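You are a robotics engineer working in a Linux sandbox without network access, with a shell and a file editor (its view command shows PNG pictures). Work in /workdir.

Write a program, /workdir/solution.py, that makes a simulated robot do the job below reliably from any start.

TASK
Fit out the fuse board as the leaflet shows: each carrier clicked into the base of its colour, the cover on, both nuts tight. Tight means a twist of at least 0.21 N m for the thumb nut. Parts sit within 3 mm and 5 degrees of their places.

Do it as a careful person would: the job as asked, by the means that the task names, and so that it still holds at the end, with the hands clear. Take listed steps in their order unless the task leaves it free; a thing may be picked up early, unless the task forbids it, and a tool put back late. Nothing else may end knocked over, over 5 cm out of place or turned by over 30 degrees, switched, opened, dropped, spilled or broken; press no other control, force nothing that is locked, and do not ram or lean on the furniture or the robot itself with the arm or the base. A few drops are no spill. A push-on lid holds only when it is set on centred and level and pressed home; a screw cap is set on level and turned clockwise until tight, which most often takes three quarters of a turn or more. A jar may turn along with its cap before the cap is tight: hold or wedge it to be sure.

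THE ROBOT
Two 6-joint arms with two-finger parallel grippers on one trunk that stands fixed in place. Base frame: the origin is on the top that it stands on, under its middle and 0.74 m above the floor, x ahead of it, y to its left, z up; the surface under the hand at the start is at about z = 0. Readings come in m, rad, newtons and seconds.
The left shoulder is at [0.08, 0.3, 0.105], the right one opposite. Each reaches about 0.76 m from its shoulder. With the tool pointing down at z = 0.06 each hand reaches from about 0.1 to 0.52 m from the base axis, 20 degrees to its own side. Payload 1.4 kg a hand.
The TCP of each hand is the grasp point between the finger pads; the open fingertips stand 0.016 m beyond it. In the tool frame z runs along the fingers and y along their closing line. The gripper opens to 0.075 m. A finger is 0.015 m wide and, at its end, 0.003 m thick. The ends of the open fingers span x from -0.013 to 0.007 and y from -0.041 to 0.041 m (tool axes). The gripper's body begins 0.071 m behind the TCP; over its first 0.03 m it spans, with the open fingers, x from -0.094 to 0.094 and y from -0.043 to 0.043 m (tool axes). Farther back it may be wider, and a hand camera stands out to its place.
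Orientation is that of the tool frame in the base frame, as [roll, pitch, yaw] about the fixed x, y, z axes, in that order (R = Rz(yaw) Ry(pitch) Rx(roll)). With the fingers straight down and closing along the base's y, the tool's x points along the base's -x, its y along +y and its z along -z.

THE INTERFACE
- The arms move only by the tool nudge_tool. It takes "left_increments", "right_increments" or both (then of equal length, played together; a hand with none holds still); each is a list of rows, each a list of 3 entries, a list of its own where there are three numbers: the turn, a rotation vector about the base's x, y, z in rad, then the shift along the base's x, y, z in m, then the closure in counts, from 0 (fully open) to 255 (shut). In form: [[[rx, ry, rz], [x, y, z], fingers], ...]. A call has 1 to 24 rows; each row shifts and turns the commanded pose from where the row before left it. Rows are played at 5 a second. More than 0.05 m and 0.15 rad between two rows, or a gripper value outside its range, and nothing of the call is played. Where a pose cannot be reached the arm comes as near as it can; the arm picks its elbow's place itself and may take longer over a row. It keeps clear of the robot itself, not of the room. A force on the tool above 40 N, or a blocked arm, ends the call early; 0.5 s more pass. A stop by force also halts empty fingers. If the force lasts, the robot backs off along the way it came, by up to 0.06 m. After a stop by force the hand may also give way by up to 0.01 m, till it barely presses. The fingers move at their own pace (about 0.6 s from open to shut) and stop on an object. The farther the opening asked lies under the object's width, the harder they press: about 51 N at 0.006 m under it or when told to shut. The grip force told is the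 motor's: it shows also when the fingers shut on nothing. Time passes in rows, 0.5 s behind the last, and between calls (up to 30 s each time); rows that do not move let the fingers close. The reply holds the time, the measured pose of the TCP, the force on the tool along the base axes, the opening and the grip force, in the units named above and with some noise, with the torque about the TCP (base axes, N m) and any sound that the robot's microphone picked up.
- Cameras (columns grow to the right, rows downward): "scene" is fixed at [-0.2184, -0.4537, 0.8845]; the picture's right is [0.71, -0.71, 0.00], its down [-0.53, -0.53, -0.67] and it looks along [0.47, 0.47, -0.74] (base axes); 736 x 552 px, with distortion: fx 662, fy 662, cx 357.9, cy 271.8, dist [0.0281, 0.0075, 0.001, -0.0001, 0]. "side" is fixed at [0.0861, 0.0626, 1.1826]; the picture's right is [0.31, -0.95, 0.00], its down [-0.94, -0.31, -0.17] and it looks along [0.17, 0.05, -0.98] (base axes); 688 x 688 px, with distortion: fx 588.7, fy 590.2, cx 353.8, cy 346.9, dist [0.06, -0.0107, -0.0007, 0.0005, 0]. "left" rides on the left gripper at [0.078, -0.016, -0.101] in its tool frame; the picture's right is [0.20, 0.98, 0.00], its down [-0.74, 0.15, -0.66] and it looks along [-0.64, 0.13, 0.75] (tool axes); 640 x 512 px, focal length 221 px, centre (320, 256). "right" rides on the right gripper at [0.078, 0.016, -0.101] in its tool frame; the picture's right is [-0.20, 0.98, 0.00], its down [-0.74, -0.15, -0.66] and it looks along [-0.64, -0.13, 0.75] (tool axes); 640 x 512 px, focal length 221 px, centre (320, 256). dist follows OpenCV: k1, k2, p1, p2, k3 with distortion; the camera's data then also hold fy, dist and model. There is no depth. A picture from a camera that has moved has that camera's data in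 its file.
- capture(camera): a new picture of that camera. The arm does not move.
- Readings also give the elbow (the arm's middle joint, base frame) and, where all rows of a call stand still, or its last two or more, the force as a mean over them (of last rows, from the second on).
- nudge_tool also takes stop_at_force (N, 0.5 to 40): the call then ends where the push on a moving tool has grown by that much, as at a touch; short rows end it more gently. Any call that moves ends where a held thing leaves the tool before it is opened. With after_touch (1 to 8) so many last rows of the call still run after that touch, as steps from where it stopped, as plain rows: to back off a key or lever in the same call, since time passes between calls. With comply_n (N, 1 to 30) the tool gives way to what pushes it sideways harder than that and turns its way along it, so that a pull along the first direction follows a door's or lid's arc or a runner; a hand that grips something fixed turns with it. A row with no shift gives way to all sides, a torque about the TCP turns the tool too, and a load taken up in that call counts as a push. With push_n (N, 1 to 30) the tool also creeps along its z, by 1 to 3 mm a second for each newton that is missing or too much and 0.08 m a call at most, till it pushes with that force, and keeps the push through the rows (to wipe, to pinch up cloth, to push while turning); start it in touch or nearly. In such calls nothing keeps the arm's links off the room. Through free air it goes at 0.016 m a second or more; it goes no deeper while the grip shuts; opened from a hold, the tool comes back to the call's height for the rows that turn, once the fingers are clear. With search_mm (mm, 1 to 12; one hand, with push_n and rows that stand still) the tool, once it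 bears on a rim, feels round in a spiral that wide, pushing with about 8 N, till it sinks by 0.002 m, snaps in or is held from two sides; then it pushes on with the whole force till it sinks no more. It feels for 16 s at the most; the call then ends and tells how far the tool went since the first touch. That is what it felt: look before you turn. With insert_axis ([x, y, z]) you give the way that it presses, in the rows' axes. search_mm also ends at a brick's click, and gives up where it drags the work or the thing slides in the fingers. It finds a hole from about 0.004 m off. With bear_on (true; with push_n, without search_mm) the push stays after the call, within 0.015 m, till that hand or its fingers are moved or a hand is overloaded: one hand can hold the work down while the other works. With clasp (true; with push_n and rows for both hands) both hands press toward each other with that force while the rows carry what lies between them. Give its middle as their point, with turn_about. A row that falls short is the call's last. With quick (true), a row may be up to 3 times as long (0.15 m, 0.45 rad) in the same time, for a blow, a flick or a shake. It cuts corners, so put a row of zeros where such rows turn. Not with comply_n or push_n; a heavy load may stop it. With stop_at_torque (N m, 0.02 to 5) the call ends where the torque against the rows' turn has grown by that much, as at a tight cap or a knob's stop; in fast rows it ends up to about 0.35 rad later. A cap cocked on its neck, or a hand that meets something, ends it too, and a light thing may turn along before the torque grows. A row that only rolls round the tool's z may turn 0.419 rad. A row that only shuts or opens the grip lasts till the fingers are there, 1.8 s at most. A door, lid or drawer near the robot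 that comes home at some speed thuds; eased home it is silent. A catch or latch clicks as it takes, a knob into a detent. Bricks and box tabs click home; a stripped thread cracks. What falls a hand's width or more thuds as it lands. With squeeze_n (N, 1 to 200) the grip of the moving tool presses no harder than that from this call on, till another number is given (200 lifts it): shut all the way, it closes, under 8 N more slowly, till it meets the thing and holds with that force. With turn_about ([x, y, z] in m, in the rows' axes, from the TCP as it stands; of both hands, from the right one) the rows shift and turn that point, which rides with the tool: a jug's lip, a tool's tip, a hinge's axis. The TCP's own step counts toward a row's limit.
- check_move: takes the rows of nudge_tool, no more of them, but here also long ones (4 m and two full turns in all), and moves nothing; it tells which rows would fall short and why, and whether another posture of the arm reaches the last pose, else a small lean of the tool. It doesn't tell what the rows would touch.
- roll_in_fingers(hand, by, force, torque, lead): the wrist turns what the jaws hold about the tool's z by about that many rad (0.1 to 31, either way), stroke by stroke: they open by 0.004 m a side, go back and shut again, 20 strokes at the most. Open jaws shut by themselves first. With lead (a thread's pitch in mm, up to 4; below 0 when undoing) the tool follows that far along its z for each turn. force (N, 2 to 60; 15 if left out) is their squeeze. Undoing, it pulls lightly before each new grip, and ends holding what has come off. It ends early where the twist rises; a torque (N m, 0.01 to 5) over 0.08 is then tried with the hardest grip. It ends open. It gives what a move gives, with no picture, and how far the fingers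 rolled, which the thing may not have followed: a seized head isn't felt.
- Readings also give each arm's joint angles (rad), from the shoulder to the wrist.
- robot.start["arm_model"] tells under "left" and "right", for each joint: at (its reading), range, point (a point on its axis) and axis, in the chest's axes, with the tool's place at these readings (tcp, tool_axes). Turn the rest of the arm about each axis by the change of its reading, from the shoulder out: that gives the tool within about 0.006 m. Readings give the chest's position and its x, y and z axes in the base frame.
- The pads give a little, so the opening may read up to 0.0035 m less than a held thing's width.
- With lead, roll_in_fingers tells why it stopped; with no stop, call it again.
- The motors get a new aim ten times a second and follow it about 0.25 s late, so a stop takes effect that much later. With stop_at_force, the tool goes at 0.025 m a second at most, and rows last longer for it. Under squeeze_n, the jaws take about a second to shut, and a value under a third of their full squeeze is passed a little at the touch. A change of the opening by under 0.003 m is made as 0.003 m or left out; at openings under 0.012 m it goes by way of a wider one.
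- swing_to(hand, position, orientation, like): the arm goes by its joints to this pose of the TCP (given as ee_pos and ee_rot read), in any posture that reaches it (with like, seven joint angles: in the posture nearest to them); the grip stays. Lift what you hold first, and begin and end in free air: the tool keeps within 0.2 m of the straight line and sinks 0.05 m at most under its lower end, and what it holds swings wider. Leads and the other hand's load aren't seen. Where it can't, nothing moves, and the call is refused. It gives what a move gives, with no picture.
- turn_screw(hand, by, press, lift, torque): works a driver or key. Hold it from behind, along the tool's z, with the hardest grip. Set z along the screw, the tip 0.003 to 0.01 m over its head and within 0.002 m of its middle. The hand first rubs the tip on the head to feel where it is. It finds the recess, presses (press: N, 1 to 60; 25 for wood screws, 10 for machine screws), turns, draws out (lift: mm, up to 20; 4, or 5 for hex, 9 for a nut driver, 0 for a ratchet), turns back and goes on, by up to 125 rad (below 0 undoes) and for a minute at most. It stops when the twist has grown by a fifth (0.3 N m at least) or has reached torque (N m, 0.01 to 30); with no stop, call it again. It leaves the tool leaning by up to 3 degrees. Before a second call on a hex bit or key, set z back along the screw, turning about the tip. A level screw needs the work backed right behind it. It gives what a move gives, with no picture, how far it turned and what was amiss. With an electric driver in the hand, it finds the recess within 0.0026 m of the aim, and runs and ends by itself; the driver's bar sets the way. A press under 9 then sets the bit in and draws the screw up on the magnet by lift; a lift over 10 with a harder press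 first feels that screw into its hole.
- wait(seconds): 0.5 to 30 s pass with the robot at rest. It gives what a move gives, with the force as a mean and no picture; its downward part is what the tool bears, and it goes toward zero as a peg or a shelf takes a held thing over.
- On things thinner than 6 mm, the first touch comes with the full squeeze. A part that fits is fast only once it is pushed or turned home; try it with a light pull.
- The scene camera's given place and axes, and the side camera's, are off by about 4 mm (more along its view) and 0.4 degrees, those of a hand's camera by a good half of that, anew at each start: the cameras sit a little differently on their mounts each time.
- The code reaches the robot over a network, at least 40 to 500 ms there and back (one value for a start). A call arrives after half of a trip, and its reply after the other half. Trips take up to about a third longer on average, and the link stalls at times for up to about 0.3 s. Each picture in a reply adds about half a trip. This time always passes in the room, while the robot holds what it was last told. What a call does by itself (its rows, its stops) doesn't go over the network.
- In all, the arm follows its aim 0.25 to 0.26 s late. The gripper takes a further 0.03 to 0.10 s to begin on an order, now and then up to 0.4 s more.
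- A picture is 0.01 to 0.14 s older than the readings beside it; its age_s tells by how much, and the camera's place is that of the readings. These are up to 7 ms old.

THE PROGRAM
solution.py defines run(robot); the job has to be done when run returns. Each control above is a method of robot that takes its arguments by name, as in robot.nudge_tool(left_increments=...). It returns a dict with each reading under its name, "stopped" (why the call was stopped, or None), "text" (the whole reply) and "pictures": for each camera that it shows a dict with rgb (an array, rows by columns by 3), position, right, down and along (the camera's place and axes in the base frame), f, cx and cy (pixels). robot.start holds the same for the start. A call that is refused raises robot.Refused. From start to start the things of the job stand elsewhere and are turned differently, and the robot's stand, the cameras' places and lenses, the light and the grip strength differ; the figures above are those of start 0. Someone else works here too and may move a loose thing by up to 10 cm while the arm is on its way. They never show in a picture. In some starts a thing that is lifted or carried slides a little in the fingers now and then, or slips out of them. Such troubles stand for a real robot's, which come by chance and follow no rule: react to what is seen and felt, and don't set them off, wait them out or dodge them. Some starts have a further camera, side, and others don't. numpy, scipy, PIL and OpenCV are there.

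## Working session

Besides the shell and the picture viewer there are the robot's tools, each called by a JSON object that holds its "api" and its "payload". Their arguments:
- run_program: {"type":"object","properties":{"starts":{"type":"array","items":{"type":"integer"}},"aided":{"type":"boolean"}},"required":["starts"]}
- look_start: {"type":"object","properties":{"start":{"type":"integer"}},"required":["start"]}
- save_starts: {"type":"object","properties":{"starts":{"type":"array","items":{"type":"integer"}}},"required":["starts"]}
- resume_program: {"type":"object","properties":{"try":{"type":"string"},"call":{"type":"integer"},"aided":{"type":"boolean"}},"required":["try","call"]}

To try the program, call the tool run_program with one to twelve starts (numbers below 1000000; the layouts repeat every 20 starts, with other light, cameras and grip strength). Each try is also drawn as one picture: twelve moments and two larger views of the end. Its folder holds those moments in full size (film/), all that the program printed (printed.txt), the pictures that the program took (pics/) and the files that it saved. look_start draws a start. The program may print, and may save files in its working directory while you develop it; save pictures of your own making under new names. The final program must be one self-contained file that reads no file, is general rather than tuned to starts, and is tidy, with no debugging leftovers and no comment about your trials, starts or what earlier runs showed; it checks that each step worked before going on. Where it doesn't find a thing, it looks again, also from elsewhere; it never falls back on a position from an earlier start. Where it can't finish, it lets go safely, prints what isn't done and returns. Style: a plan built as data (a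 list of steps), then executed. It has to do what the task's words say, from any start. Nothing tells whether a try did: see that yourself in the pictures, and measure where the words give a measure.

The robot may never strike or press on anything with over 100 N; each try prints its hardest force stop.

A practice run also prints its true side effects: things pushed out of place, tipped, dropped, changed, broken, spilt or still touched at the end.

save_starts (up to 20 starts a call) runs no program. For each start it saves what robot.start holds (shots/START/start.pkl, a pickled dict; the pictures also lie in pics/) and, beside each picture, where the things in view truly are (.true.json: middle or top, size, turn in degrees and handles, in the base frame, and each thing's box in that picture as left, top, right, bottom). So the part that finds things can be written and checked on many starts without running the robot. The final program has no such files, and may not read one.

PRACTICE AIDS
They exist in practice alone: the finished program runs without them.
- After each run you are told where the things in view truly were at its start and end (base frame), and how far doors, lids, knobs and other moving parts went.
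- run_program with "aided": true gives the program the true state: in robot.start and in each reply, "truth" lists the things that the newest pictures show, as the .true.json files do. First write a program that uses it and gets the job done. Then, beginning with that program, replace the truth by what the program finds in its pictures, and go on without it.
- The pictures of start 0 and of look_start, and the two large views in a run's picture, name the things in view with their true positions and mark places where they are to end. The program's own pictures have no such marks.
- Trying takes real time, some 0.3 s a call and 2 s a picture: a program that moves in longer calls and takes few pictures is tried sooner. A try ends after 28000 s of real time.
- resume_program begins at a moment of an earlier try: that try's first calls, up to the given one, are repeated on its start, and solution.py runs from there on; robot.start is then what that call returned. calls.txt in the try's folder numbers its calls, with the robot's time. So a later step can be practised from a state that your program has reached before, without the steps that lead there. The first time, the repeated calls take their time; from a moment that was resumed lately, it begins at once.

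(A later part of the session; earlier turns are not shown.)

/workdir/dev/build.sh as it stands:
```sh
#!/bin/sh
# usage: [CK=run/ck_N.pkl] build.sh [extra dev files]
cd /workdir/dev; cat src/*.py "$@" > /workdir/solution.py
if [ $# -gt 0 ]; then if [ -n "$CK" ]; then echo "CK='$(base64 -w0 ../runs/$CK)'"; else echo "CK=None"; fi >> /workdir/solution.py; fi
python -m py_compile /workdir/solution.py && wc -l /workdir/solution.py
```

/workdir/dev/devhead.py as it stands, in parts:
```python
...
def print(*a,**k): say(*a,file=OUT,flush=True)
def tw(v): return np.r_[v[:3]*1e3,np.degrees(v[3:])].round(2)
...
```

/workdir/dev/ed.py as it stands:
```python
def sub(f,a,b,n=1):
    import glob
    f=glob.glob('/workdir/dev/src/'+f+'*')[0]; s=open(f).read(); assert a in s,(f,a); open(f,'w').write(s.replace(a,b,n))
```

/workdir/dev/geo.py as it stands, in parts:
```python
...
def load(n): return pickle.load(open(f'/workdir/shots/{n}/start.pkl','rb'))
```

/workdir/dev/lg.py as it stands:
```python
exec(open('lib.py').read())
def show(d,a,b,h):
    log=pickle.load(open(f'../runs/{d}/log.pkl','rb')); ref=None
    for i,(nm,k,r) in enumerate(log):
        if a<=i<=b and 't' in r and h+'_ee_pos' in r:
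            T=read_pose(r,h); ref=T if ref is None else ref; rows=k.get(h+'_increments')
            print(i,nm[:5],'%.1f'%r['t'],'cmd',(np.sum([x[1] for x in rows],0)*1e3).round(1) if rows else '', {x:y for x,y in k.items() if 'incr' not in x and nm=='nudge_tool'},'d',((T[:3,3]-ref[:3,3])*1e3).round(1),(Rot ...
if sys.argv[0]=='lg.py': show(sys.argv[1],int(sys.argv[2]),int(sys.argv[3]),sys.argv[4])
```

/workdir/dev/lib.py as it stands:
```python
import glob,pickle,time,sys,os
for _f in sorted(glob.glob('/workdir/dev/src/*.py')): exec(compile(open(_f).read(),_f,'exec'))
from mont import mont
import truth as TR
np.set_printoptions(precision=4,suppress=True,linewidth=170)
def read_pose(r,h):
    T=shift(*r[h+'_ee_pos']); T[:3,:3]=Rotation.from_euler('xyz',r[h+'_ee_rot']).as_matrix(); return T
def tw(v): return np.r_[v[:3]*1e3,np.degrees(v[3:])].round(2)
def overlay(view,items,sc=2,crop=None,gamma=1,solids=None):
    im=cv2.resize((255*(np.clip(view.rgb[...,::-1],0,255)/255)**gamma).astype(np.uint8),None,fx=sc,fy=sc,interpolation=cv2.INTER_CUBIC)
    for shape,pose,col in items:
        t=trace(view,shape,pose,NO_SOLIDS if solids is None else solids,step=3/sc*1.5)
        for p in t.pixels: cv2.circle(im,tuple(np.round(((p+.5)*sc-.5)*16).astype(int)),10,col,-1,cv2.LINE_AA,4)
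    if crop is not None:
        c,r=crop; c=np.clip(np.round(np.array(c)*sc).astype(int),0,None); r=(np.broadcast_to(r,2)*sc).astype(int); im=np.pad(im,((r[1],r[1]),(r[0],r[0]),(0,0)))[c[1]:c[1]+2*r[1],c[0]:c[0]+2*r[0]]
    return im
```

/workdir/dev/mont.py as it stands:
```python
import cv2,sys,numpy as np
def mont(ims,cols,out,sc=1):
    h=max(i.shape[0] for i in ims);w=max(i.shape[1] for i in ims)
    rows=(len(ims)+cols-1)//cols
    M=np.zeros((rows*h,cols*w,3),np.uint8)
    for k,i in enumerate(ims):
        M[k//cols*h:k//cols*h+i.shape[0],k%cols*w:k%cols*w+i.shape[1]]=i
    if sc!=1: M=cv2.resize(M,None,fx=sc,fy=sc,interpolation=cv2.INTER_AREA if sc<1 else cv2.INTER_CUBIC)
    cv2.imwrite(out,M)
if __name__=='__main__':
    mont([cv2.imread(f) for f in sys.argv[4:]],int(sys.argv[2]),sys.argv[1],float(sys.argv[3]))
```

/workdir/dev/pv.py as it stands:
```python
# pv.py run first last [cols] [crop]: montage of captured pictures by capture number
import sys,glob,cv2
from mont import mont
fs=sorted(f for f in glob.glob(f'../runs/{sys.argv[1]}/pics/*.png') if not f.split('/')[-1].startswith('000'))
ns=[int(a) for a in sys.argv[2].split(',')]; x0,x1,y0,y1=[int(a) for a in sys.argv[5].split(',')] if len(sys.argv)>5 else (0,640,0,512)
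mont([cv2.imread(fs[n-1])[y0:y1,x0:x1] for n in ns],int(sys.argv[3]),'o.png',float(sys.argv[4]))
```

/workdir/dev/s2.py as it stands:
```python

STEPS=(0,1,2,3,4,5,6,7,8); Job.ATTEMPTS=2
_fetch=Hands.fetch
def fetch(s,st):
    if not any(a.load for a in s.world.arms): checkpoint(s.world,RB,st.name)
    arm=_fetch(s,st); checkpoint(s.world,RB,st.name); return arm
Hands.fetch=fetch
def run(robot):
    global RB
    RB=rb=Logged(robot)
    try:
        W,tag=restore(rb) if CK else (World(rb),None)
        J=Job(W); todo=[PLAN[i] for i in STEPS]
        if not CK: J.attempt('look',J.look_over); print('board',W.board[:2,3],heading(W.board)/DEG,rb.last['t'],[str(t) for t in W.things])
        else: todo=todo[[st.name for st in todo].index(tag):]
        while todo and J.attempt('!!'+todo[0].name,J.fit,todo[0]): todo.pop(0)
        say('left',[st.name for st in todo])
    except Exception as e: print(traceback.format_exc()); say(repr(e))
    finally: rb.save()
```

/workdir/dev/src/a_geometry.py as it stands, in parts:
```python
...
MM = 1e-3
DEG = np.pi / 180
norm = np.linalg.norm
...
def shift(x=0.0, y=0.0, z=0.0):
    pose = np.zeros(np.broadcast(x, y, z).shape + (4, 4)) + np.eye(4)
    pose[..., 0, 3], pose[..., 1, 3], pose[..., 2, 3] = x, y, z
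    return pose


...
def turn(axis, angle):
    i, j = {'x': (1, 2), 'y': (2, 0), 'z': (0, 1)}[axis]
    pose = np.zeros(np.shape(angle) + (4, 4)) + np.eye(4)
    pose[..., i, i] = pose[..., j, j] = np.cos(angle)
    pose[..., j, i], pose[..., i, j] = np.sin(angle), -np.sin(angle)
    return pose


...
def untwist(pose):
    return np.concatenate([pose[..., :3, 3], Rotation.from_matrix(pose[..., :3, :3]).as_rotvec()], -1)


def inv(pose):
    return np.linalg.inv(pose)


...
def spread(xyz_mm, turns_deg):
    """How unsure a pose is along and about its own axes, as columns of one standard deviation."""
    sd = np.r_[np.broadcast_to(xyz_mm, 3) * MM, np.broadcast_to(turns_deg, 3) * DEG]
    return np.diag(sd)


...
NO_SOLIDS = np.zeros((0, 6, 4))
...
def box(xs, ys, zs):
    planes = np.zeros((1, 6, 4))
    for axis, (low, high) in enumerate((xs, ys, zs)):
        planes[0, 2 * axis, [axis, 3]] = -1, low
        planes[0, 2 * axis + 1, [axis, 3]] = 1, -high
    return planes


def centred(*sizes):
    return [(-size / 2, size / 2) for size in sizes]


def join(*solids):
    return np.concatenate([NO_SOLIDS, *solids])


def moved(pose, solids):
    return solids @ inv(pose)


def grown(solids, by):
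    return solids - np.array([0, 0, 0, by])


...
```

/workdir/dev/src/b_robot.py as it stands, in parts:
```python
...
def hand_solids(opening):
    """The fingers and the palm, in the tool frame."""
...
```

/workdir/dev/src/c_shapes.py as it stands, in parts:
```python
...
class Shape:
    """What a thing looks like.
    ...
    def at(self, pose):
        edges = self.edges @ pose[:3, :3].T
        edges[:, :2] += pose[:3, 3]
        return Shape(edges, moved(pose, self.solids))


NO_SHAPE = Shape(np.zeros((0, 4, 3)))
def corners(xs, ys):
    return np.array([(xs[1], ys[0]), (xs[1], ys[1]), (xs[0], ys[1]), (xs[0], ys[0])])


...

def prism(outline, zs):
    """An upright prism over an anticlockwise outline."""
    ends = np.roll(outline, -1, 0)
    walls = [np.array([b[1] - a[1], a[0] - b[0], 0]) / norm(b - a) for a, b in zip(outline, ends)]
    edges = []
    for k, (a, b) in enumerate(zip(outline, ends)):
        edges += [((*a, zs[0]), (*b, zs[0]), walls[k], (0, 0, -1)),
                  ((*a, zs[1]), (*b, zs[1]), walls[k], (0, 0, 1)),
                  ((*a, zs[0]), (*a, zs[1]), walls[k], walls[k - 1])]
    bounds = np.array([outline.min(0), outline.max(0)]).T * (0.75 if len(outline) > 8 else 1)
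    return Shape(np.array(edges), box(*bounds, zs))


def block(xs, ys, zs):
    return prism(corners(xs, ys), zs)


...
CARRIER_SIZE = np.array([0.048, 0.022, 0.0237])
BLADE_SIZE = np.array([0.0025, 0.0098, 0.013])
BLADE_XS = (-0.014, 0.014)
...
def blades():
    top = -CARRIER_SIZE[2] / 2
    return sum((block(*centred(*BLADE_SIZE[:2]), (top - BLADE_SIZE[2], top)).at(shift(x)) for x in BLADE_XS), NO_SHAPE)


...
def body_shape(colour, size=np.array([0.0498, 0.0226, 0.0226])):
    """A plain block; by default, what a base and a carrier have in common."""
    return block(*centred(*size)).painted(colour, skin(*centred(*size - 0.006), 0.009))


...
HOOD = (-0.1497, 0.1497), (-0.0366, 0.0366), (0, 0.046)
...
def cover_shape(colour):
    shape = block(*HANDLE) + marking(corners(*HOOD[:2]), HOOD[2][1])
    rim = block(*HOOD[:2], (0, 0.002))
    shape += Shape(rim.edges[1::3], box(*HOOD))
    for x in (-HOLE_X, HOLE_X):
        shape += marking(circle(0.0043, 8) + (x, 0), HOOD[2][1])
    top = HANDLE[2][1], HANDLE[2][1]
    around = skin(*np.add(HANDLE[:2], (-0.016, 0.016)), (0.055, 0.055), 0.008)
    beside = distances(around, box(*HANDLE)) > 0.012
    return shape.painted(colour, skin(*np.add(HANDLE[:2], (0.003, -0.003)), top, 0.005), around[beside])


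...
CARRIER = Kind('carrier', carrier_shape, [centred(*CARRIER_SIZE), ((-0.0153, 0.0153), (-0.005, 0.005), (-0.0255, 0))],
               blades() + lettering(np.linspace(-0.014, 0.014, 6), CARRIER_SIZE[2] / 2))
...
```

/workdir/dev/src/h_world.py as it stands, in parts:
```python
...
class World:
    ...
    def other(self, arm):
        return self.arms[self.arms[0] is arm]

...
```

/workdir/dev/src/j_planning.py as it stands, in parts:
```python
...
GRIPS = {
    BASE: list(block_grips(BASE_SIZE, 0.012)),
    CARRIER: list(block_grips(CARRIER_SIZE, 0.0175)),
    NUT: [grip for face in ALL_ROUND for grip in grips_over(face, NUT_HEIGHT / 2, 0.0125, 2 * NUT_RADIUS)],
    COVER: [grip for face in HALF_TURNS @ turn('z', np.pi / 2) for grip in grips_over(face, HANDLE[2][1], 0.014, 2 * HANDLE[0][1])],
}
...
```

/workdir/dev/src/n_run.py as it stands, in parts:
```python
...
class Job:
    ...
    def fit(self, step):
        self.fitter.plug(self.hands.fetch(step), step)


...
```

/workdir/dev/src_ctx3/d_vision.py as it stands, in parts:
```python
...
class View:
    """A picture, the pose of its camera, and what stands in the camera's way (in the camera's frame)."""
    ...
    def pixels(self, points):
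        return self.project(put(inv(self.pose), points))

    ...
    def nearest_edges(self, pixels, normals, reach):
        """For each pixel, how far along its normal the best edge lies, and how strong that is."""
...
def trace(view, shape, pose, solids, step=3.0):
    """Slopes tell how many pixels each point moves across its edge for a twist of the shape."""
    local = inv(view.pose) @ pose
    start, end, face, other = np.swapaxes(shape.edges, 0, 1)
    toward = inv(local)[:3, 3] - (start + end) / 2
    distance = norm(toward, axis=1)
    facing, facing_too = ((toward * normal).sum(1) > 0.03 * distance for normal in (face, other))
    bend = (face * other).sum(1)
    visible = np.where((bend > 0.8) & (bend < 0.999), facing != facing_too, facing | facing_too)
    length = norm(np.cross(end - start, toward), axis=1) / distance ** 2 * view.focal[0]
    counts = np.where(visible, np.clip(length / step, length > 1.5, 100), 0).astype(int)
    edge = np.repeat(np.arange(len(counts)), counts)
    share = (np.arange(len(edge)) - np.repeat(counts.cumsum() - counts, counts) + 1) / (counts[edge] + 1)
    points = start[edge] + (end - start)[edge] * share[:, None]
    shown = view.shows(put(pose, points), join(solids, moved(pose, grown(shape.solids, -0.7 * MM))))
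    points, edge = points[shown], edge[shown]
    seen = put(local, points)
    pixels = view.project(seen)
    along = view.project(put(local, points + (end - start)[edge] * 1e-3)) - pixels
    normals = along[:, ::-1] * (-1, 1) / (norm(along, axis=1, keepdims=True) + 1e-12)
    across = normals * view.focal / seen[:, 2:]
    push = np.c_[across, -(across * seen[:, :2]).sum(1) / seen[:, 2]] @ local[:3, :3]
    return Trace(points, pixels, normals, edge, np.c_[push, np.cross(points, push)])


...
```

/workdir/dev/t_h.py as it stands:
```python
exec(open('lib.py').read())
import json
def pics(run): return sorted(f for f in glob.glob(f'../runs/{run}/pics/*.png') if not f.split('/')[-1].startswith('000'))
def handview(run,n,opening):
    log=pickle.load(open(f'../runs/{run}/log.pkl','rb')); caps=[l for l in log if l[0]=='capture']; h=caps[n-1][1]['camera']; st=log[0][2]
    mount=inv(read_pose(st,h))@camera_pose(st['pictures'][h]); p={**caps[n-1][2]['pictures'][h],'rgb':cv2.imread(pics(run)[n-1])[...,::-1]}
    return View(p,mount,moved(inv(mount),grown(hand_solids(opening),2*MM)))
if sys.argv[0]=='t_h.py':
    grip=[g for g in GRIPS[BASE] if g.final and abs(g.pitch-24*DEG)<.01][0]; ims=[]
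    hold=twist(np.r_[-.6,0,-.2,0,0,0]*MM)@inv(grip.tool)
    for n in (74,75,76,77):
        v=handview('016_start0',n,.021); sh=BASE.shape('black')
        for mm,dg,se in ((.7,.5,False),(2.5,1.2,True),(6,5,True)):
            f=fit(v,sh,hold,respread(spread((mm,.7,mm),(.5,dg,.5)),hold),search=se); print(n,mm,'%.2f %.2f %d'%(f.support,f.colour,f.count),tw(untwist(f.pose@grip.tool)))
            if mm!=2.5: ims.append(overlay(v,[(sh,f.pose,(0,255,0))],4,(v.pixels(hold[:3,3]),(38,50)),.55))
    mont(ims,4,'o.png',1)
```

View /workdir/dev/o.png

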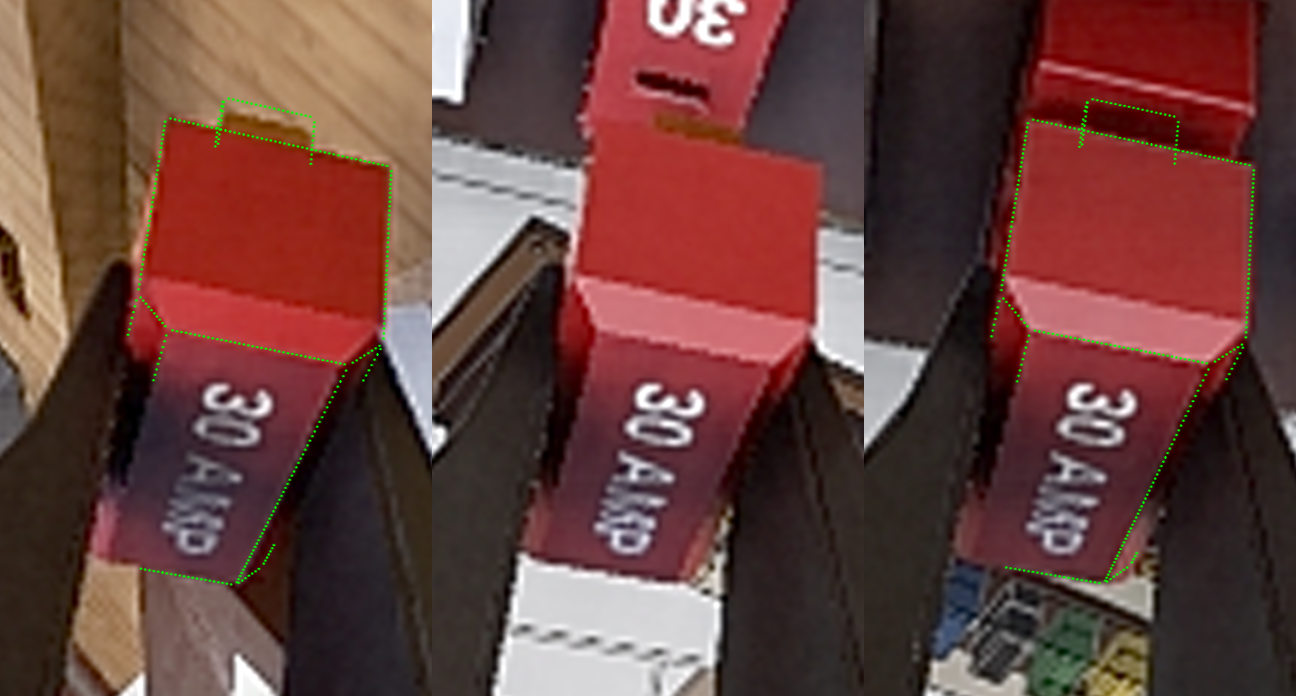

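```bash
cd /workdir/dev && python - <<'E'
import json,glob
for f in ['../shots/3/pics/000_scene.true.json']+glob.glob('../shots/3/*.true.json')[:1]:
    try:
        d=json.load(open(f)); T=d['things'] if isinstance(d,dict) else d
        seen=set()
        for t in T:
            k=(t['name'],t.get('tilt'))
            if k not in seen: seen.add(k); print({a:b for a,b in t.items() if a!='box'})
        break
    except Exception as e: print(e)
E
cat > t_h3.py <<'E'
exec(open('t_h.py').read())
ims=[]
P=pics('018_start0')
for n,c in ((2,(312,205)),(3,(312,225)),(4,(312,225)),(5,None),(6,None)):
    im=cv2.imread(P[n-1]); 
    if c is None: c=(320,235)
    im=(255*(im/255.)**.65).astype(np.uint8)
    ims.append(cv2.resize(im[c[1]-45:c[1]+45,c[0]-55:c[0]+55],None,fx=4,fy=4,interpolation=cv2.INTER_CUBIC))
mont(ims,3,'o.png',1)
E
python t_h3.py
```

```text
{'name': 'fuse base', 'centre': [0.419, 0.16, 0.012], 'size': [0.022, 0.052, 0.024], 'yaw': 153.0, 'tilt': 0, 'foot_top_z': [0.0, 0.024]}
{'name': 'fuse cover', 'centre': [0.358, 0.285, 0.032], 'size': [0.3, 0.074, 0.064], 'yaw': 3.0, 'tilt': 0, 'foot_top_z': [0.0, 0.064]}
{'name': 'fuse carrier', 'centre': [0.298, -0.185, 0.011], 'size': [0.022, 0.048, 0.037], 'yaw': 6.0, 'tilt': 90, 'foot_top_z': [0.0, 0.022]}
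{'name': 'fuse carrier', 'centre': [0.348, -0.279, 0.019], 'size': [0.022, 0.048, 0.037], 'yaw': 177.0, 'tilt': 0, 'foot_top_z': [0.0, 0.037]}
{'name': 'thumb nut', 'centre': [0.186, -0.273, 0.008], 'size': [0.03, 0.03, 0.016], 'yaw': 150.0, 'tilt': 0, 'foot_top_z': [0.0, 0.016]}
{'name': 'carrier holder', 'centre': [0.375, -0.385, 0.01], 'size': [0.14, 0.15, 0.02], 'yaw': -90.0, 'tilt': 0, 'foot_top_z': [0.0, 0.02]}
```

View /workdir/dev/o.png

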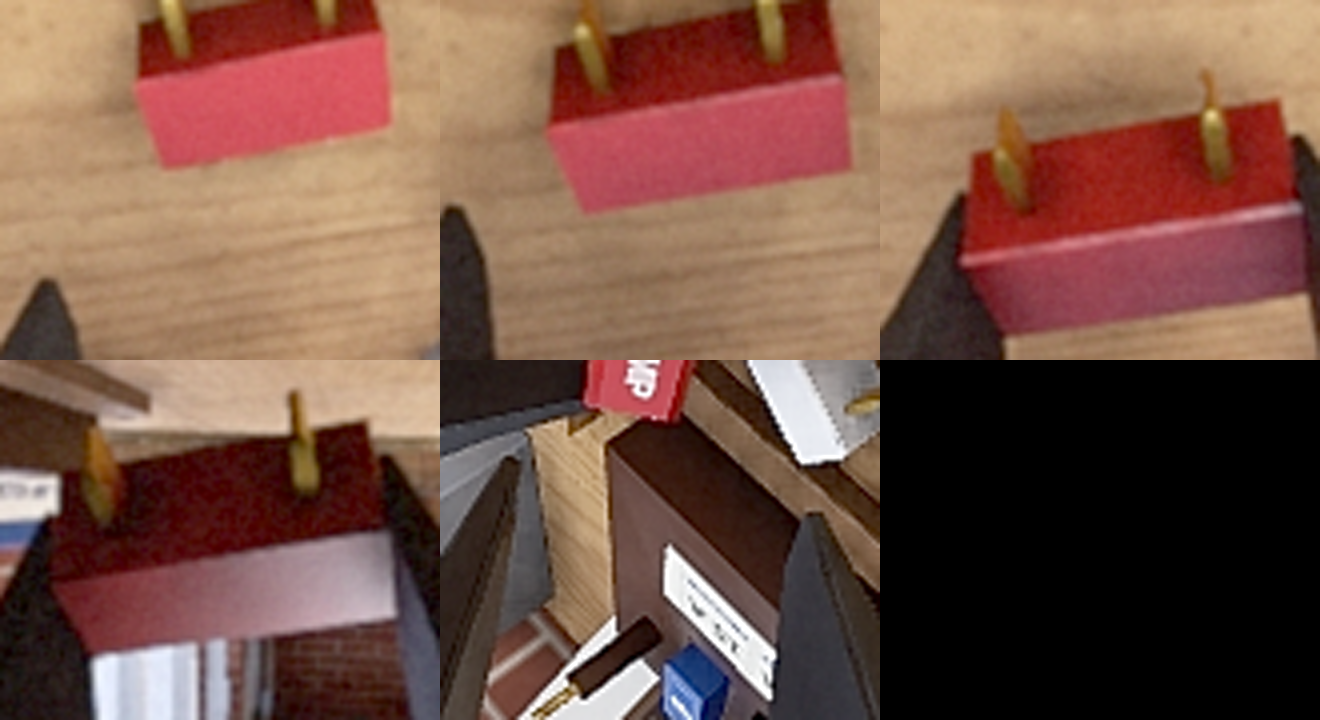

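```bash
cd /workdir/dev && python - <<'E'
from ed import sub
s=open('src/c_shapes.py').read()
a=s.index('def prism(outline, zs):'); b=s.index('def block(')
s=s[:a]+'''def stack(outlines, zs):
    """A convex body through anticlockwise outlines at these heights."""
    rings = np.array([np.c_[outline, np.full(len(outline), z)] for outline, z in zip(outlines, zs)])
    ends = np.roll(rings, -1, 1)
    walls = np.cross((ends - rings)[:-1], np.diff(rings, axis=0))
    walls /= norm(walls, axis=2, keepdims=True)
    up = np.zeros_like(rings[:1]) + (0, 0, 1)
    level = np.stack([rings, ends, np.r_[-up, walls], np.r_[walls, up]], 2)
    rising = np.stack([rings[:-1], rings[1:], walls, np.roll(walls, 1, 1)], 2)
    inner = min(outlines, key=np.ptp) * (0.75 if len(rings[0]) > 8 else 1)
    return Shape(np.r_[level, rising].reshape(-1, 4, 3), box(*zip(inner.min(0), inner.max(0)), (zs[0], zs[-1])))


def prism(outline, zs):
    return stack([outline] * 2, zs)


'''+s[b:]
s=s.replace("shape += Shape(rim.edges[1::3], box(*HOOD))","shape += Shape(rim.edges[4:8], box(*HOOD))")
open('src/c_shapes.py','w').write(s)
E
cat > t_h4.py <<'E'
exec(open('t_h.py').read())
ck=pickle.load(open('../runs/018_start0/ck_311.pkl','rb')); hold=ck['arms'][0]['hold']
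log=pickle.load(open(f'../runs/018_start0/log.pkl','rb')); caps=[l for l in log if l[0]=='capture']
def handview(n,opening):
    h=caps[n-1][1]['camera']; mount=ck['arms'][h=='right']['mount']
    p={**caps[n-1][2]['pictures'][h],'rgb':cv2.imread(pics('018_start0')[n-1])[...,::-1]}
    return View(p,mount,moved(inv(mount),grown(hand_solids(opening),2*MM)))
def shape(p):
    L,W,H,bz,bx,by,bl,bw,bt,tip=np.array(p)*MM; R=lambda a,b:corners(*centred(a,b))
    s=stack([R(L,W),R(L,W),R(L-2*bx,W-2*by)],(-H/2,H/2-bz,H/2)); s.solids=join(s.solids,box(*centred(L,W),(-H/2,H/2-bz)))
    for x in BLADE_XS: s+=stack([R(.0008,bw-.0006),R(bt,bw),R(bt,bw)],(-H/2-bl,-H/2-bl+tip,-H/2)).at(shift(x))
    return s
g=[g for g in GRIPS[CARRIER] if g.passes_on and abs(g.pitch-12*DEG)<.01]; p=[47.8,21.8,24,4,2.5,2.5,13,9,3,4]
V=[]
for n in (3,4):
    v=handview(n,.047); f=max((fit(v,shape(p),inv(x.tool),spread(1.5,3)) for x in g),key=lambda f:f.support); V.append([v,f.pose])
for n in (7,8,9,17,18,19):
    v=handview(n,.021); h=hold if n<12 else pickle.load(open('../runs/018_start0/ck_345.pkl','rb'))['arms'][0]['hold']; V.append([v,fit(v,shape(p),h,spread(1.5,3)).pose])
def cost(p,upd=False):
    c=0; s=shape(p)
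    for e in V:
        f=fit(e[0],s,e[1],spread(3,4),search=False); t=trace(e[0],s,f.pose,NO_SOLIDS,1.5); o,st=e[0].nearest_edges(t.pixels,t.normals,2)
        c+=np.mean(np.clip(st/.2,0,1)*np.exp(-(o/.7)**2))
        if upd: e[1]=f.pose
    return c/len(V)
best=cost(p,True)
for step in (1,.5,.5,.25):
    for k in range(2,10):
        for d in (step,-step):
            while True:
                q=list(p); q[k]+=d; c=cost(q)
                if c>best+.001: p,best=q,c
                else: break
    best=cost(p,True); print(p,round(best,3))
print([tw(untwist(inv(hold)@e[1])) for e in V[2:5]])
mont([overlay(v,[(shape(p),T,(0,255,0))],5,(v.pixels(T[:3,3])-(0,5),(44,52)),.7) for v,T in V[:6]],3,'o.png',1)
E
python t_h4.py
```

```text
[47.8, 21.8, 23, 7, 2.5, 2.5, 14, 10, 3, 4] 0.641
[47.8, 21.8, 23, 7, 3.0, 2.5, 14, 10.5, 3, 4] 0.646
[47.8, 21.8, 23, 7, 3.0, 2.5, 14, 10.5, 3, 3.5] 0.648
[47.8, 21.8, 23, 7, 3.0, 2.5, 14, 10.5, 3, 3.5] 0.647
[array([ 0.52,  3.44,  0.26, -6.34, -2.6 ,  2.12]), array([ 0.54,  0.52,  0.95, -0.5 ,  4.52, -1.26]), array([ 0.37,  0.35,  0.8 , -0.57,  4.45, -0.48])]
```

View /workdir/dev/o.png

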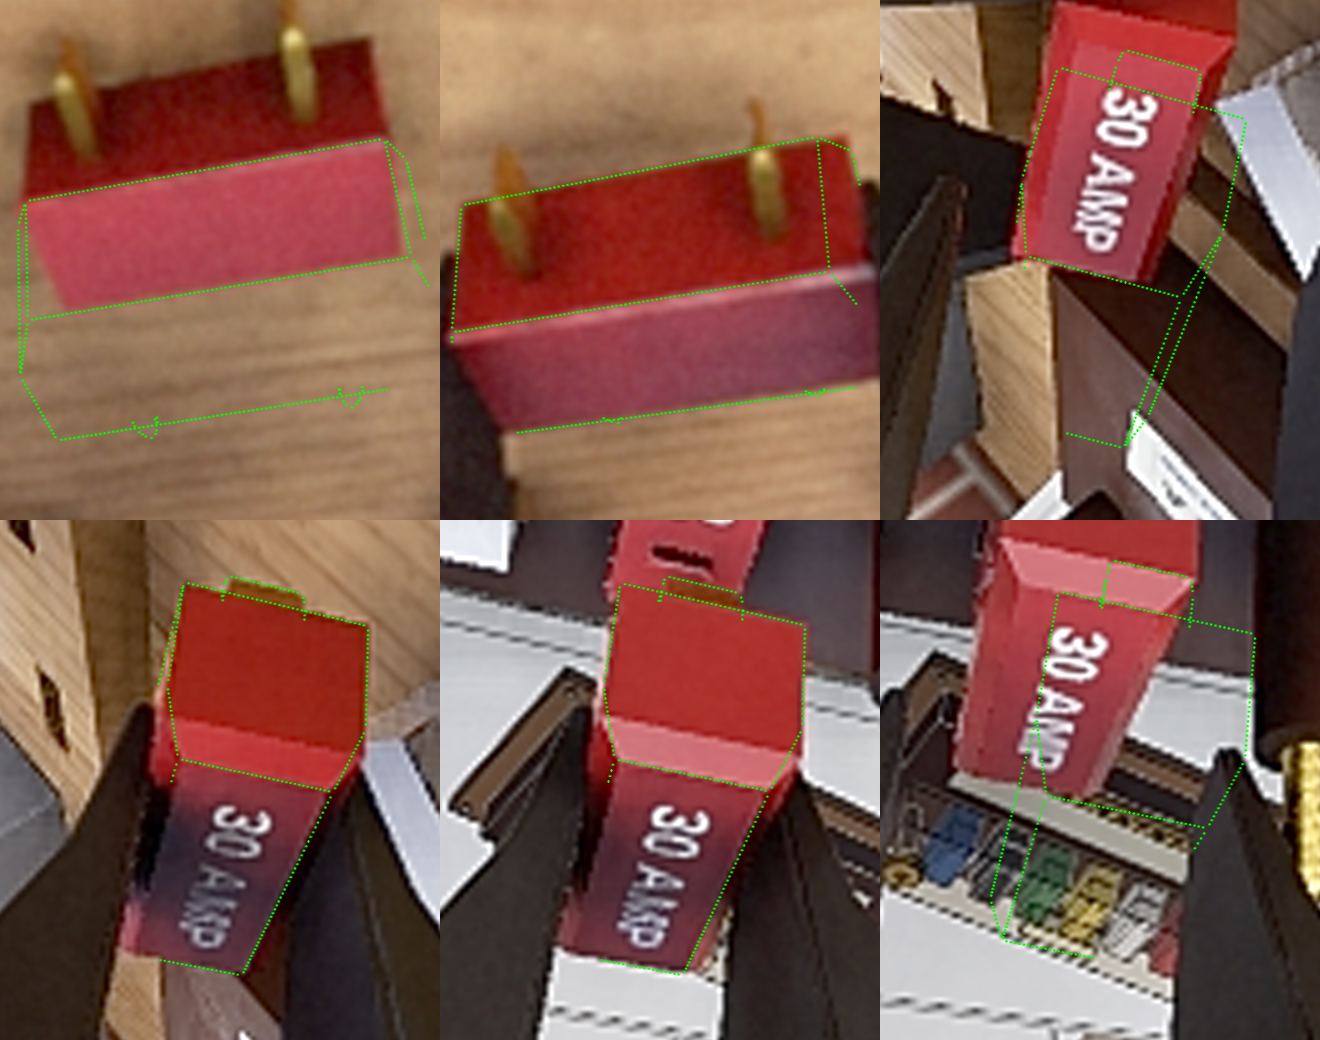

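```bash
cd /workdir/dev && ls ../runs/018_start0/pics | head -4; ls ../runs/016_start0/pics | head -10 | tr '\n' ' '; python - <<'E'
from ed import sub
sub('d_','''    bend = (face * other).sum(1)
    visible = np.where((bend > 0.8) & (bend < 0.999), facing != facing_too, facing | facing_too)
''','''    rounded = ((face * other).sum(1) > 0.8) & (face[:, 2] == 0) & (other[:, 2] == 0)
    visible = np.where(rounded, facing != facing_too, facing | facing_too)
''')
for f in ('t_h.py','pv.py'):
    s=open(f).read()
    s=s.replace("def pics(run): return sorted(f for f in glob.glob(f'../runs/{run}/pics/*.png') if not f.split('/')[-1].startswith('000'))","def pics(run): return sorted(glob.glob(f'../runs/{run}/pics/*.png'))[-sum(l[0]=='capture' for l in pickle.load(open(f'../runs/{run}/log.pkl','rb'))):]")
    s=s.replace("fs=sorted(f for f in glob.glob(f'../runs/{sys.argv[1]}/pics/*.png') if not f.split('/')[-1].startswith('000'))","import pickle; run=glob.glob(f'../runs/{sys.argv[1]}*')[0]; fs=sorted(glob.glob(f'{run}/pics/*.png'))[-sum(l[0]=='capture' for l in pickle.load(open(f'{run}/log.pkl','rb'))):]")
    open(f,'w').write(s)
s=open('t_h4.py').read()
s=s.replace("stack([R(.0008,bw-.0006),R(bt,bw),R(bt,bw)],(-H/2-bl,-H/2-bl+tip,-H/2))","stack([R(tip,bw),R(bt,bw)],(-H/2-bl,-H/2))").replace("p=[47.8,21.8,24,4,2.5,2.5,13,9,3,4]","p=[47.8,21.8,23,5,3,2.5,14,10,3,1.5]").replace("f=max((fit(v,shape(p),inv(x.tool),spread(1.5,3)) for x in g),key=lambda f:f.support)","f=max((fit(v,shape(p),inv(x.tool),spread(1.5,3)) for x in g if (inv(x.tool))[0,2]<0),key=lambda f:f.support)").replace("V[:6]],3,'o.png',1)","V[:6]],3,'o.png',.8)")
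open('t_h4.py','w').write(s)
E
python t_h4.py
```

```text
320_right.json
320_right.png
323_right.json
323_right.png
000_left.json 000_left.png 000_right.json 000_right.png 000_scene.json 000_scene.png 000_side.json 000_side.png 010_left.json 010_left.png [47.8, 21.8, 23, 3, 3, 2.5, 13, 9, 3, 1.5] 0.74
[47.8, 21.8, 23, 3, 3, 3.0, 13, 9, 3, 1.5] 0.78
[47.8, 21.8, 23, 3, 3, 3.0, 13, 9, 3, 1.5] 0.779
[47.8, 21.8, 23, 3, 3, 3.0, 13, 9.25, 3, 1.5] 0.784
[array([ 0.9 ,  0.18,  1.1 , -0.47,  4.25, -0.28]), array([ 0.63,  0.1 ,  0.97, -0.41,  4.29,  0.09]), array([ 1.3 , -0.07, -2.09,  1.09, -2.58,  0.86])]
```

View /workdir/dev/o.png

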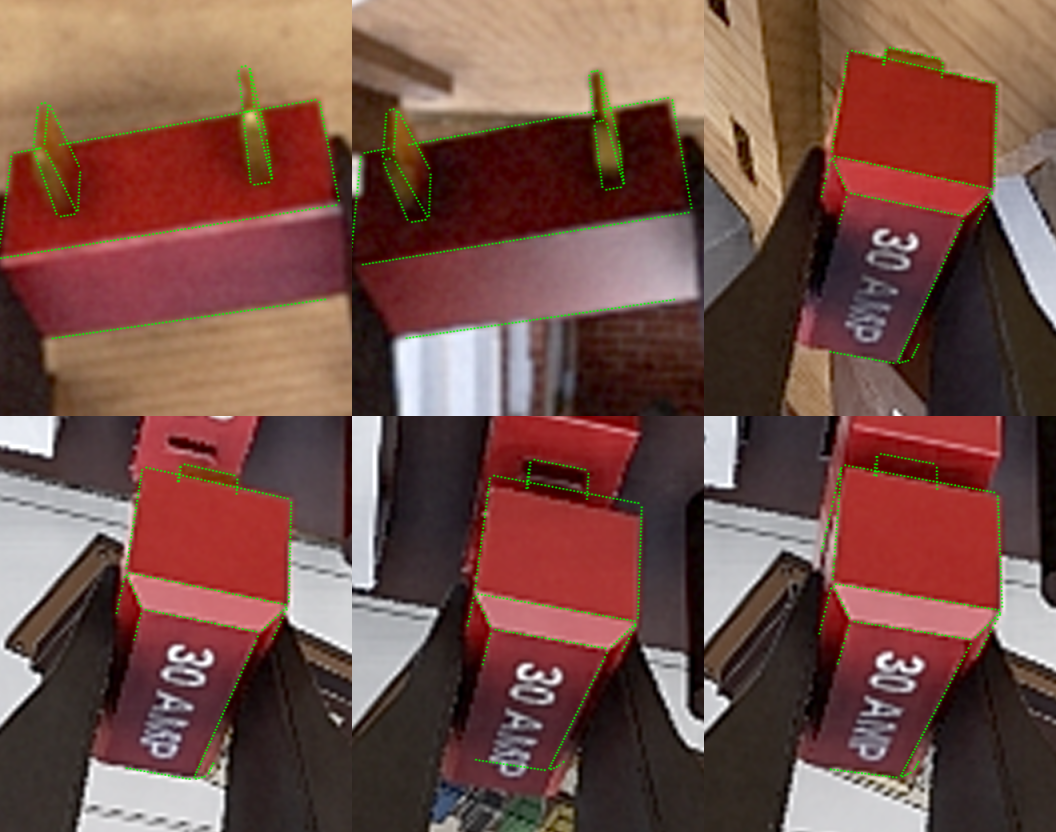

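```bash
cd /workdir/dev && python - <<'E'
from ed import sub
sub('c_',"CARRIER_SIZE = np.array([0.048, 0.022, 0.0237])\nBLADE_SIZE = np.array([0.0025, 0.0098, 0.013])","CARRIER_SIZE = np.array([0.0478, 0.0218, 0.023])\nBLADE_SIZE = np.array([0.003, 0.0092, 0.0134])")
sub('c_','''    top = -CARRIER_SIZE[2] / 2
    return sum((block(*centred(*BLADE_SIZE[:2]), (top - BLADE_SIZE[2], top)).at(shift(x)) for x in BLADE_XS), NO_SHAPE)
''','''    outline, top = corners(*centred(*BLADE_SIZE[:2])), -CARRIER_SIZE[2] / 2
    blade = stack([outline * (0.5, 1), outline], (top - BLADE_SIZE[2], top))
    return sum((blade.at(shift(x)) for x in BLADE_XS), NO_SHAPE)
''')
sub('c_','''    (length, y, z), bevel = CARRIER_SIZE / 2, 0.003
    profile = np.array([(y, -z), (y, z - bevel), (y - bevel, z), (bevel - y, z), (-y, z - bevel), (-y, -z)])
    edges = prism(profile, (-length, length)).at(turn('z', 90 * DEG) @ turn('x', 90 * DEG)).edges
    return replace(body_shape(colour, CARRIER_SIZE - (0, 0.002, 0.002)), edges=edges) + blades()
''','''    outline, top, bevel = corners(*centred(*CARRIER_SIZE[:2])), CARRIER_SIZE[2] / 2, 0.003
    body = stack([outline, outline, outline - bevel * np.sign(outline)], (-top, top - bevel, top))
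    return replace(body_shape(colour, CARRIER_SIZE - 0.001), edges=body.edges) + blades()
''')
sub('l_',"((0, 0, 0), (0, 0), (0, 0, 25), 3)]","((0, 0, -3), (0, 0), (0, 0, 18), 3),\n                 ((0, 0, 0), (0, 0), (0, 0, 25), 3),\n                 ((0, 0, 0), (0, 0), (0, 0, 32), 3)]")
E
CK=018_start0/ck_311.pkl ./build.sh devhead.py spy.py s2.py
```

```text
2136 /workdir/solution.py
```

{"api": "resume_program", "payload": {"try": "018_start0", "call": 311, "aided": true}}

```text
start 0: the program ran to its end; ended at 627 s after 132 calls; force stops 0; side effects: none; picture: runs/019_start0/film.png
truly, at the start (base frame, m): fuse base middle [0.328, 0.2, 0.012], turned -174.0 degrees; fuse base middle [0.317, 0.031, 0.012], turned 106.0 degrees; fuse base middle [0.258, 0.14, 0.012], turned 115.0 degrees; fuse base middle [0.465, 0.286, 0.012], turned 13.0 degrees; fuse base middle [0.227, 0.194, 0.012], turned 94.0 degrees; fuse base middle [0.263, 0.279, 0.012], turned 80.0 degrees; fuse cover middle [0.346, 0.507, 0.032], turned 164.0 degrees; fuse carrier middle [0.189, -0.115, 0.011], turned 2.0 degrees; fuse carrier middle [0.313, -0.052, 0.011], turned -38.0 degrees; fuse carrier middle [0.225, -0.043, 0.011], turned 3.0 degrees; fuse carrier middle [0.184, 0.104, 0.011], turned 55.0 degrees; fuse carrier middle [0.354, -0.403, 0.011], turned 87.0 degrees; fuse carrier middle [0.139, -0.042, 0.011], turned -41.0 degrees; thumb nut middle [0.191, -0.318, 0.008], turned 20.0 degrees; thumb nut middle [0.121, -0.183, 0.008], turned 101.0 degrees; carrier holder middle [0.375, -0.235, 0.01], turned -90.0 degrees
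truly, at the end (base frame, m): fuse base middle [0.483, 0.147, 0.044], turned -90.0 degrees; fuse base middle [0.483, 0.109, 0.044], turned 90.0 degrees; fuse base middle [0.55, 0.029, 0.037], turned 90.0 degrees; fuse base middle [0.483, 0.03, 0.044], turned 90.0 degrees; fuse base middle [0.483, -0.008, 0.044], turned 90.0 degrees; fuse base middle [0.483, -0.047, 0.044], turned 90.0 degrees; fuse cover middle [0.346, 0.507, 0.032], turned 164.0 degrees; fuse carrier middle [0.483, 0.148, 0.062], turned -90.0 degrees; fuse carrier middle [0.483, 0.109, 0.062], turned -90.0 degrees; fuse carrier middle [0.564, 0.028, 0.048], turned -91.0 degrees; fuse carrier middle [0.184, 0.104, 0.011], turned 55.0 degrees; fuse carrier middle [0.354, -0.403, 0.011], turned 87.0 degrees; fuse carrier middle [0.139, -0.042, 0.011], turned -41.0 degrees; thumb nut middle [0.191, -0.318, 0.008], turned 20.0 degrees; thumb nut middle [0.121, -0.183, 0.008], turned 101.0 degrees; leaflet middle [0.669, 0.072, 0.133], turned -91.0 degrees
left []
```

```bash
cd /workdir/dev && cut -c1-190 ../runs/019*/out.txt | sed 's/hold .*w2/w2/' | head -70
```

```text
== the red carrier t=448 call 311
  meas 315#1 bf1 89/92/61 w21.2 rel [ -0.8  97.3 114.1] rrier [0.483, 0.147, 0.107] y-90.0 t4
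  meas 317#2 bf1 88/88/53 w21.2 rel [-0.7 99.2 88.9] rrier [0.483, 0.149, 0.081] y-90.0 t1
  meas 321#3 bf1 94/94/58 w21.2 rel [-0.5 97.2 75.6] rrier [0.483, 0.148, 0.068] y-90.0 t1
  meas 323#4 bf1 97/97/58 w21.2 rel [-0.3 97.3 73.1] rrier [0.483, 0.148, 0.066] y-90.0 t1
   [324 468s] heard: snap
  meas 325#5 bf1 94/85/59 w21.2 rel [-0.4 97.3 68.8] rrier [0.483, 0.147, 0.062] y-90.0 t1
  meas 327#6 bf0 96/96/73 w20.9 rel [-2.4 98.2 65.8] rrier [0.483, 0.148, 0.062] y-90.0 t0
  meas 329#7 bf1 96/96/61 w20.9 rel [-0.4 97.3 68.7] rrier [0.483, 0.148, 0.062] y-90.0 t0
  meas 330#8 bf1 96/94/50 w20.9 rel [-0.4 97.4 68.6] rrier [0.483, 0.148, 0.061] y-90.0 t0
  loca 334#9 bf1 s0.87 c0.88 n108 [0.4877 0.1546 0.0692] rrier [0.483, 0.148, 0.062] y-90.0 t0
  offs 0.4 1.7 0.5
== the white carrier t=477 call 334
  pick white carrier [ 0.331 -0.054  0.006] re12:0.61 HandOver
  loca 339#10 bf1 s0.75 c0.98 n111 [ 0.3268 -0.0516  0.0115] rrier [0.313, -0.052, 0.011] y-38.0 t90
  loca 342#11 bf1 s0.77 c0.97 n140 [ 0.3263 -0.0512  0.0122] rrier [0.313, -0.052, 0.011] y-38.0 t90
  meas 348#12 bf1 78/82/72 hold [ 0.05  0.86  1.37 -0.05 -0.14  0.27] w46.9 rel [-163.4 -104.6   38.1] rrier [0.314, -0.05, 0.037] y59.0 t90
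  meas 351#13 bf1 61/65/52 hold [-1.49  0.68  2.52  0.51  0.69  0.33] w46.9 rel [-157.2    6.5   57.1] rrier [0.324, 0.053, 0.054] y-87.0 t49
  loca 355#14 bf1 s0.53 c0.94 n116 [0.3268 0.0633 0.0586] rrier [0.319, 0.055, 0.055] y-85.0 t48
  loca 357#15 bf1 s0.78 c0.97 n134 [0.3246 0.0654 0.0615] rrier [0.319, 0.055, 0.055] y-85.0 t48
  meas 364#16 bf1 88/88/60 w20.9 rel [-164.5   11.2   60.4] rrier [0.319, 0.055, 0.055] y-85.0 t48
== the white carrier t=522 call 364
  meas 368#17 bf1 87/87/87 w20.9 rel [ -1.1  58.2 113.5] rrier [0.483, 0.108, 0.106] y-90.0 t0
  meas 371#18 bf1 91/91/91 w20.9 rel [-0.8 58.9 82.6] rrier [0.482, 0.109, 0.075] y-90.0 t1
  meas 376#19 bf1 90/90/54 w20.9 rel [-0.9 59.2 79. ] rrier [0.482, 0.109, 0.071] y-90.0 t0
  meas 378#20 bf1 95/96/50 w20.9 rel [-0.7 59.4 73.2] rrier [0.482, 0.109, 0.066] y-90.0 t1
   [379 544s] heard: snap
  meas 380#21 bf1 88/89/82 w20.9 rel [-0.4 59.4 68.6] rrier [0.483, 0.109, 0.061] y-90.0 t0
  meas 382#22 bf1 89/89/81 w20.9 rel [-1.1 59.2 68.9] rrier [0.482, 0.109, 0.062] y-90.0 t0
  meas 384#23 bf1 89/89/81 w20.9 rel [-0.6 59.3 68.6] rrier [0.482, 0.109, 0.061] y-90.0 t0
  meas 385#24 bf1 89/89/81 w20.9 rel [-0.7 59.4 68.7] rrier [0.482, 0.109, 0.061] y-90.0 t0
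  loca 389#25 bf1 s0.78 c1.00 n119 [0.4867 0.1154 0.0701] rrier [0.483, 0.109, 0.062] y-90.0 t0
  offs 1.8 2.7 1.1
== the yellow carrier t=552 call 389
  pick yellow carrier [ 0.239 -0.043  0.006] re12:0.61 HandOver
  loca 394#26 bf1 s0.74 c1.00 n106 [ 0.2388 -0.0395  0.0132] rrier [0.225, -0.043, 0.011] y3.0 t90
  loca 397#27 bf1 s0.76 c1.00 n140 [ 0.2387 -0.0393  0.0128] rrier [0.225, -0.043, 0.011] y3.0 t90
  meas 403#28 bf1 79/79/77 hold [ 1.14  0.95  0.14 -0.04  0.01 -0.1 ] w46.9 rel [-252.   -91.5   39.8] rrier [0.225, -0.042, 0.038] y23.0 t90
  meas 406#29 bf1 64/68/67 hold [ 0.32  0.99  1.01 -0.32  0.38 -0.57] w46.9 rel [-160.8    7.9   54.9] rrier [0.321, 0.055, 0.052] y-86.0 t50
  loca 410#30 bf1 s0.68 c0.95 n110 [0.3224 0.0686 0.0635] rrier [0.32, 0.055, 0.053] y-85.0 t50
  loca 412#31 bf1 s0.76 c0.98 n130 [0.3258 0.066  0.0598] rrier [0.32, 0.055, 0.053] y-85.0 t50
  meas 419#32 bf1 89/89/89 w20.9 rel [-162.4   10.8   58.5] rrier [0.32, 0.055, 0.053] y-85.0 t50
== the yellow carrier t=596 call 419
  meas 423#33 bf1 90/90/90 w20.9 rel [ -0.8  20.7 114.6] rrier [0.483, 0.07, 0.107] y-90.0 t1
  meas 425#34 bf1 91/90/91 w20.9 rel [-0.1 20.  86.7] rrier [0.483, 0.07, 0.079] y-90.0 t0
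  meas 430#35 bf1 91/91/91 w20.9 rel [-0.1 19.3 79. ] rrier [0.483, 0.07, 0.071] y-90.0 t0
  meas 432#36 bf1 94/94/94 w20.9 rel [-1.  19.7 73.6] rrier [0.483, 0.07, 0.066] y-90.0 t0
   [433 617s] heard: snap
  meas 434#37 bf1 91/90/90 w20.9 rel [-1.1 19.7 69. ] rrier [0.483, 0.07, 0.062] y-90.0 t0
  meas 436#38 bf1 91/89/90 w20.9 rel [-1.1 19.7 69. ] rrier [0.483, 0.07, 0.061] y-90.0 t0
  meas 438#39 bf1 93/92/91 w20.9 rel [-1.  19.6 68.9] rrier [0.483, 0.07, 0.061] y-90.0 t0
  meas 439#40 bf1 93/92/93 w20.9 rel [-0.9 19.6 68.9] rrier [0.483, 0.07, 0.061] y-90.0 t0
  loca 443#41 bf0 s0.00 c0.00 n0 [0.4891 0.0763 0.0674] rrier [0.483, 0.109, 0.062] y-90.0 t0
  offs 0.0 0.0 0.0
```

```bash
cd /workdir/dev && python lg.py 019_start0 108 133 left | cut -c1-150;  python lg.py 019_start0 70 78 left | cut -c1-150; python pv.py 019 40,41 2 1 0,640,0,512
```

```text
109 nudge 601.2 cmd  {} d [0. 0. 0.] [0. 0. 0.] F [-0. -0.  1.] w20.9 
110 nudge 604.4 cmd [ 15.7   3.4 262.8] {} d [ 20.4   3.4 252.5] [  2.9 -24.7   0.8] F [ 0.  0. -4.] w20.9 
111 nudge 607.1 cmd [ 143.8   -2.7 -206.7] {} d [160.3   1.3  57.1] [ 48.8 -10.1   0.3] F [-0.  0. -0.] w20.9 
113 nudge 609.1 cmd [  1.   -1.5 -24.6] {} d [160.9   0.   29.8] [49.4 -9.7  0.4] F [ 5. -4.  1.] w20.9 
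115 nudge 610.7 cmd [-0.8 -1.4  1.9] {} d [161.3  -0.2  22.8] [49.  -9.4  0.1] F [ 3. -2.  0.] w20.9 
116 nudge 611.5 cmd [-0.   2.4  1.2] {} d [161.8   0.5  23. ] [49.  -9.4  0.2] F [-0. -1. -1.] w20.9 
117 nudge 612.2 cmd [-0.2  2.2  0.3] {} d [162.3   2.   23.5] [49.  -9.3  0.3] F [ 2. -2.  0.] w20.9 
118 nudge 613.4 cmd [ -4.7   0.5 -17.6] {} d [160.9   0.4  21.1] [49.  -9.7  0.1] F [ 3. -1.  4.] w20.9 
120 nudge 615.2 cmd [-15.2   8.8 -32. ] {} d [160.    2.3  14.3] [49.1 -9.8  0.1] F [-1. -0.  9.] w20.9 
122 nudge 617.0 cmd [-20.2  10.9 -33.6] {} d [158.9   3.4   8.1] [49.3 -9.3 -0.2] F [ 0. -1. 17.] w20.9 
124 nudge 618.9 cmd [-19.1  10.8 -26.5] {} d [156.9   4.4   5. ] [49.5 -9.  -0.4] F [ 1. -2. 26.] w20.9 
126 nudge 620.7 cmd [-19.7  11.  -22.4] {} d [155.8   5.3  -0.6] [50.  -8.2 -0.8] F [ 0. -2. 33.] w20.9 
129 nudge 624.1 cmd [ 71.7 -36.2  96.9] {} d [221.5 -30.2  78.2] [ 40.1 -24.9   7.8] F [-4.  2. -4.] w20.9 
130 nudge 625.0 cmd [0. 0. 0.] {'squeeze_n': 200} d [223.9 -31.5  82.5] [ 39.7 -25.8   8.4] F [ 2. -1. -1.] w26.9 
131 nudge 627.0 cmd [ 71.4 -38.4 117.5] {} d [297.1 -70.7 218. ] [ 26.2 -45.8  19.3] F [-2.  1. -1.] w26.9 
70 nudge 545.6 cmd [-16.3   4.8 -19.2] {} d [0. 0. 0.] [0. 0. 0.] F [ 2. -1. 24.] w20.9 
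72 nudge 547.4 cmd [-15.1   7.9 -19.8] {} d [-1.1  2.  -5.6] [0.2 0.7 0.1] F [ 0. -1. 29.] w20.9 
75 nudge 550.0 cmd [ 52.4 -22.2  84.7] {} d [ 2.7 -0.4  4.7] [-0.4 -0.9  0.2] F [1. 0. 2.] w20.9 
76 nudge 550.9 cmd [0. 0. 0.] {'squeeze_n': 200} d [-0.5  0.9 -1.1] [-0.1  0.1  0.1] F [-5.  2. -2.] w26.9 
77 nudge 552.5 cmd [ 5.3 -2.5 39.1] {} d [ 3.   0.3 35.6] [-0.6 -1.   0.3] F [-4.  2. -1.] w26.9 
```

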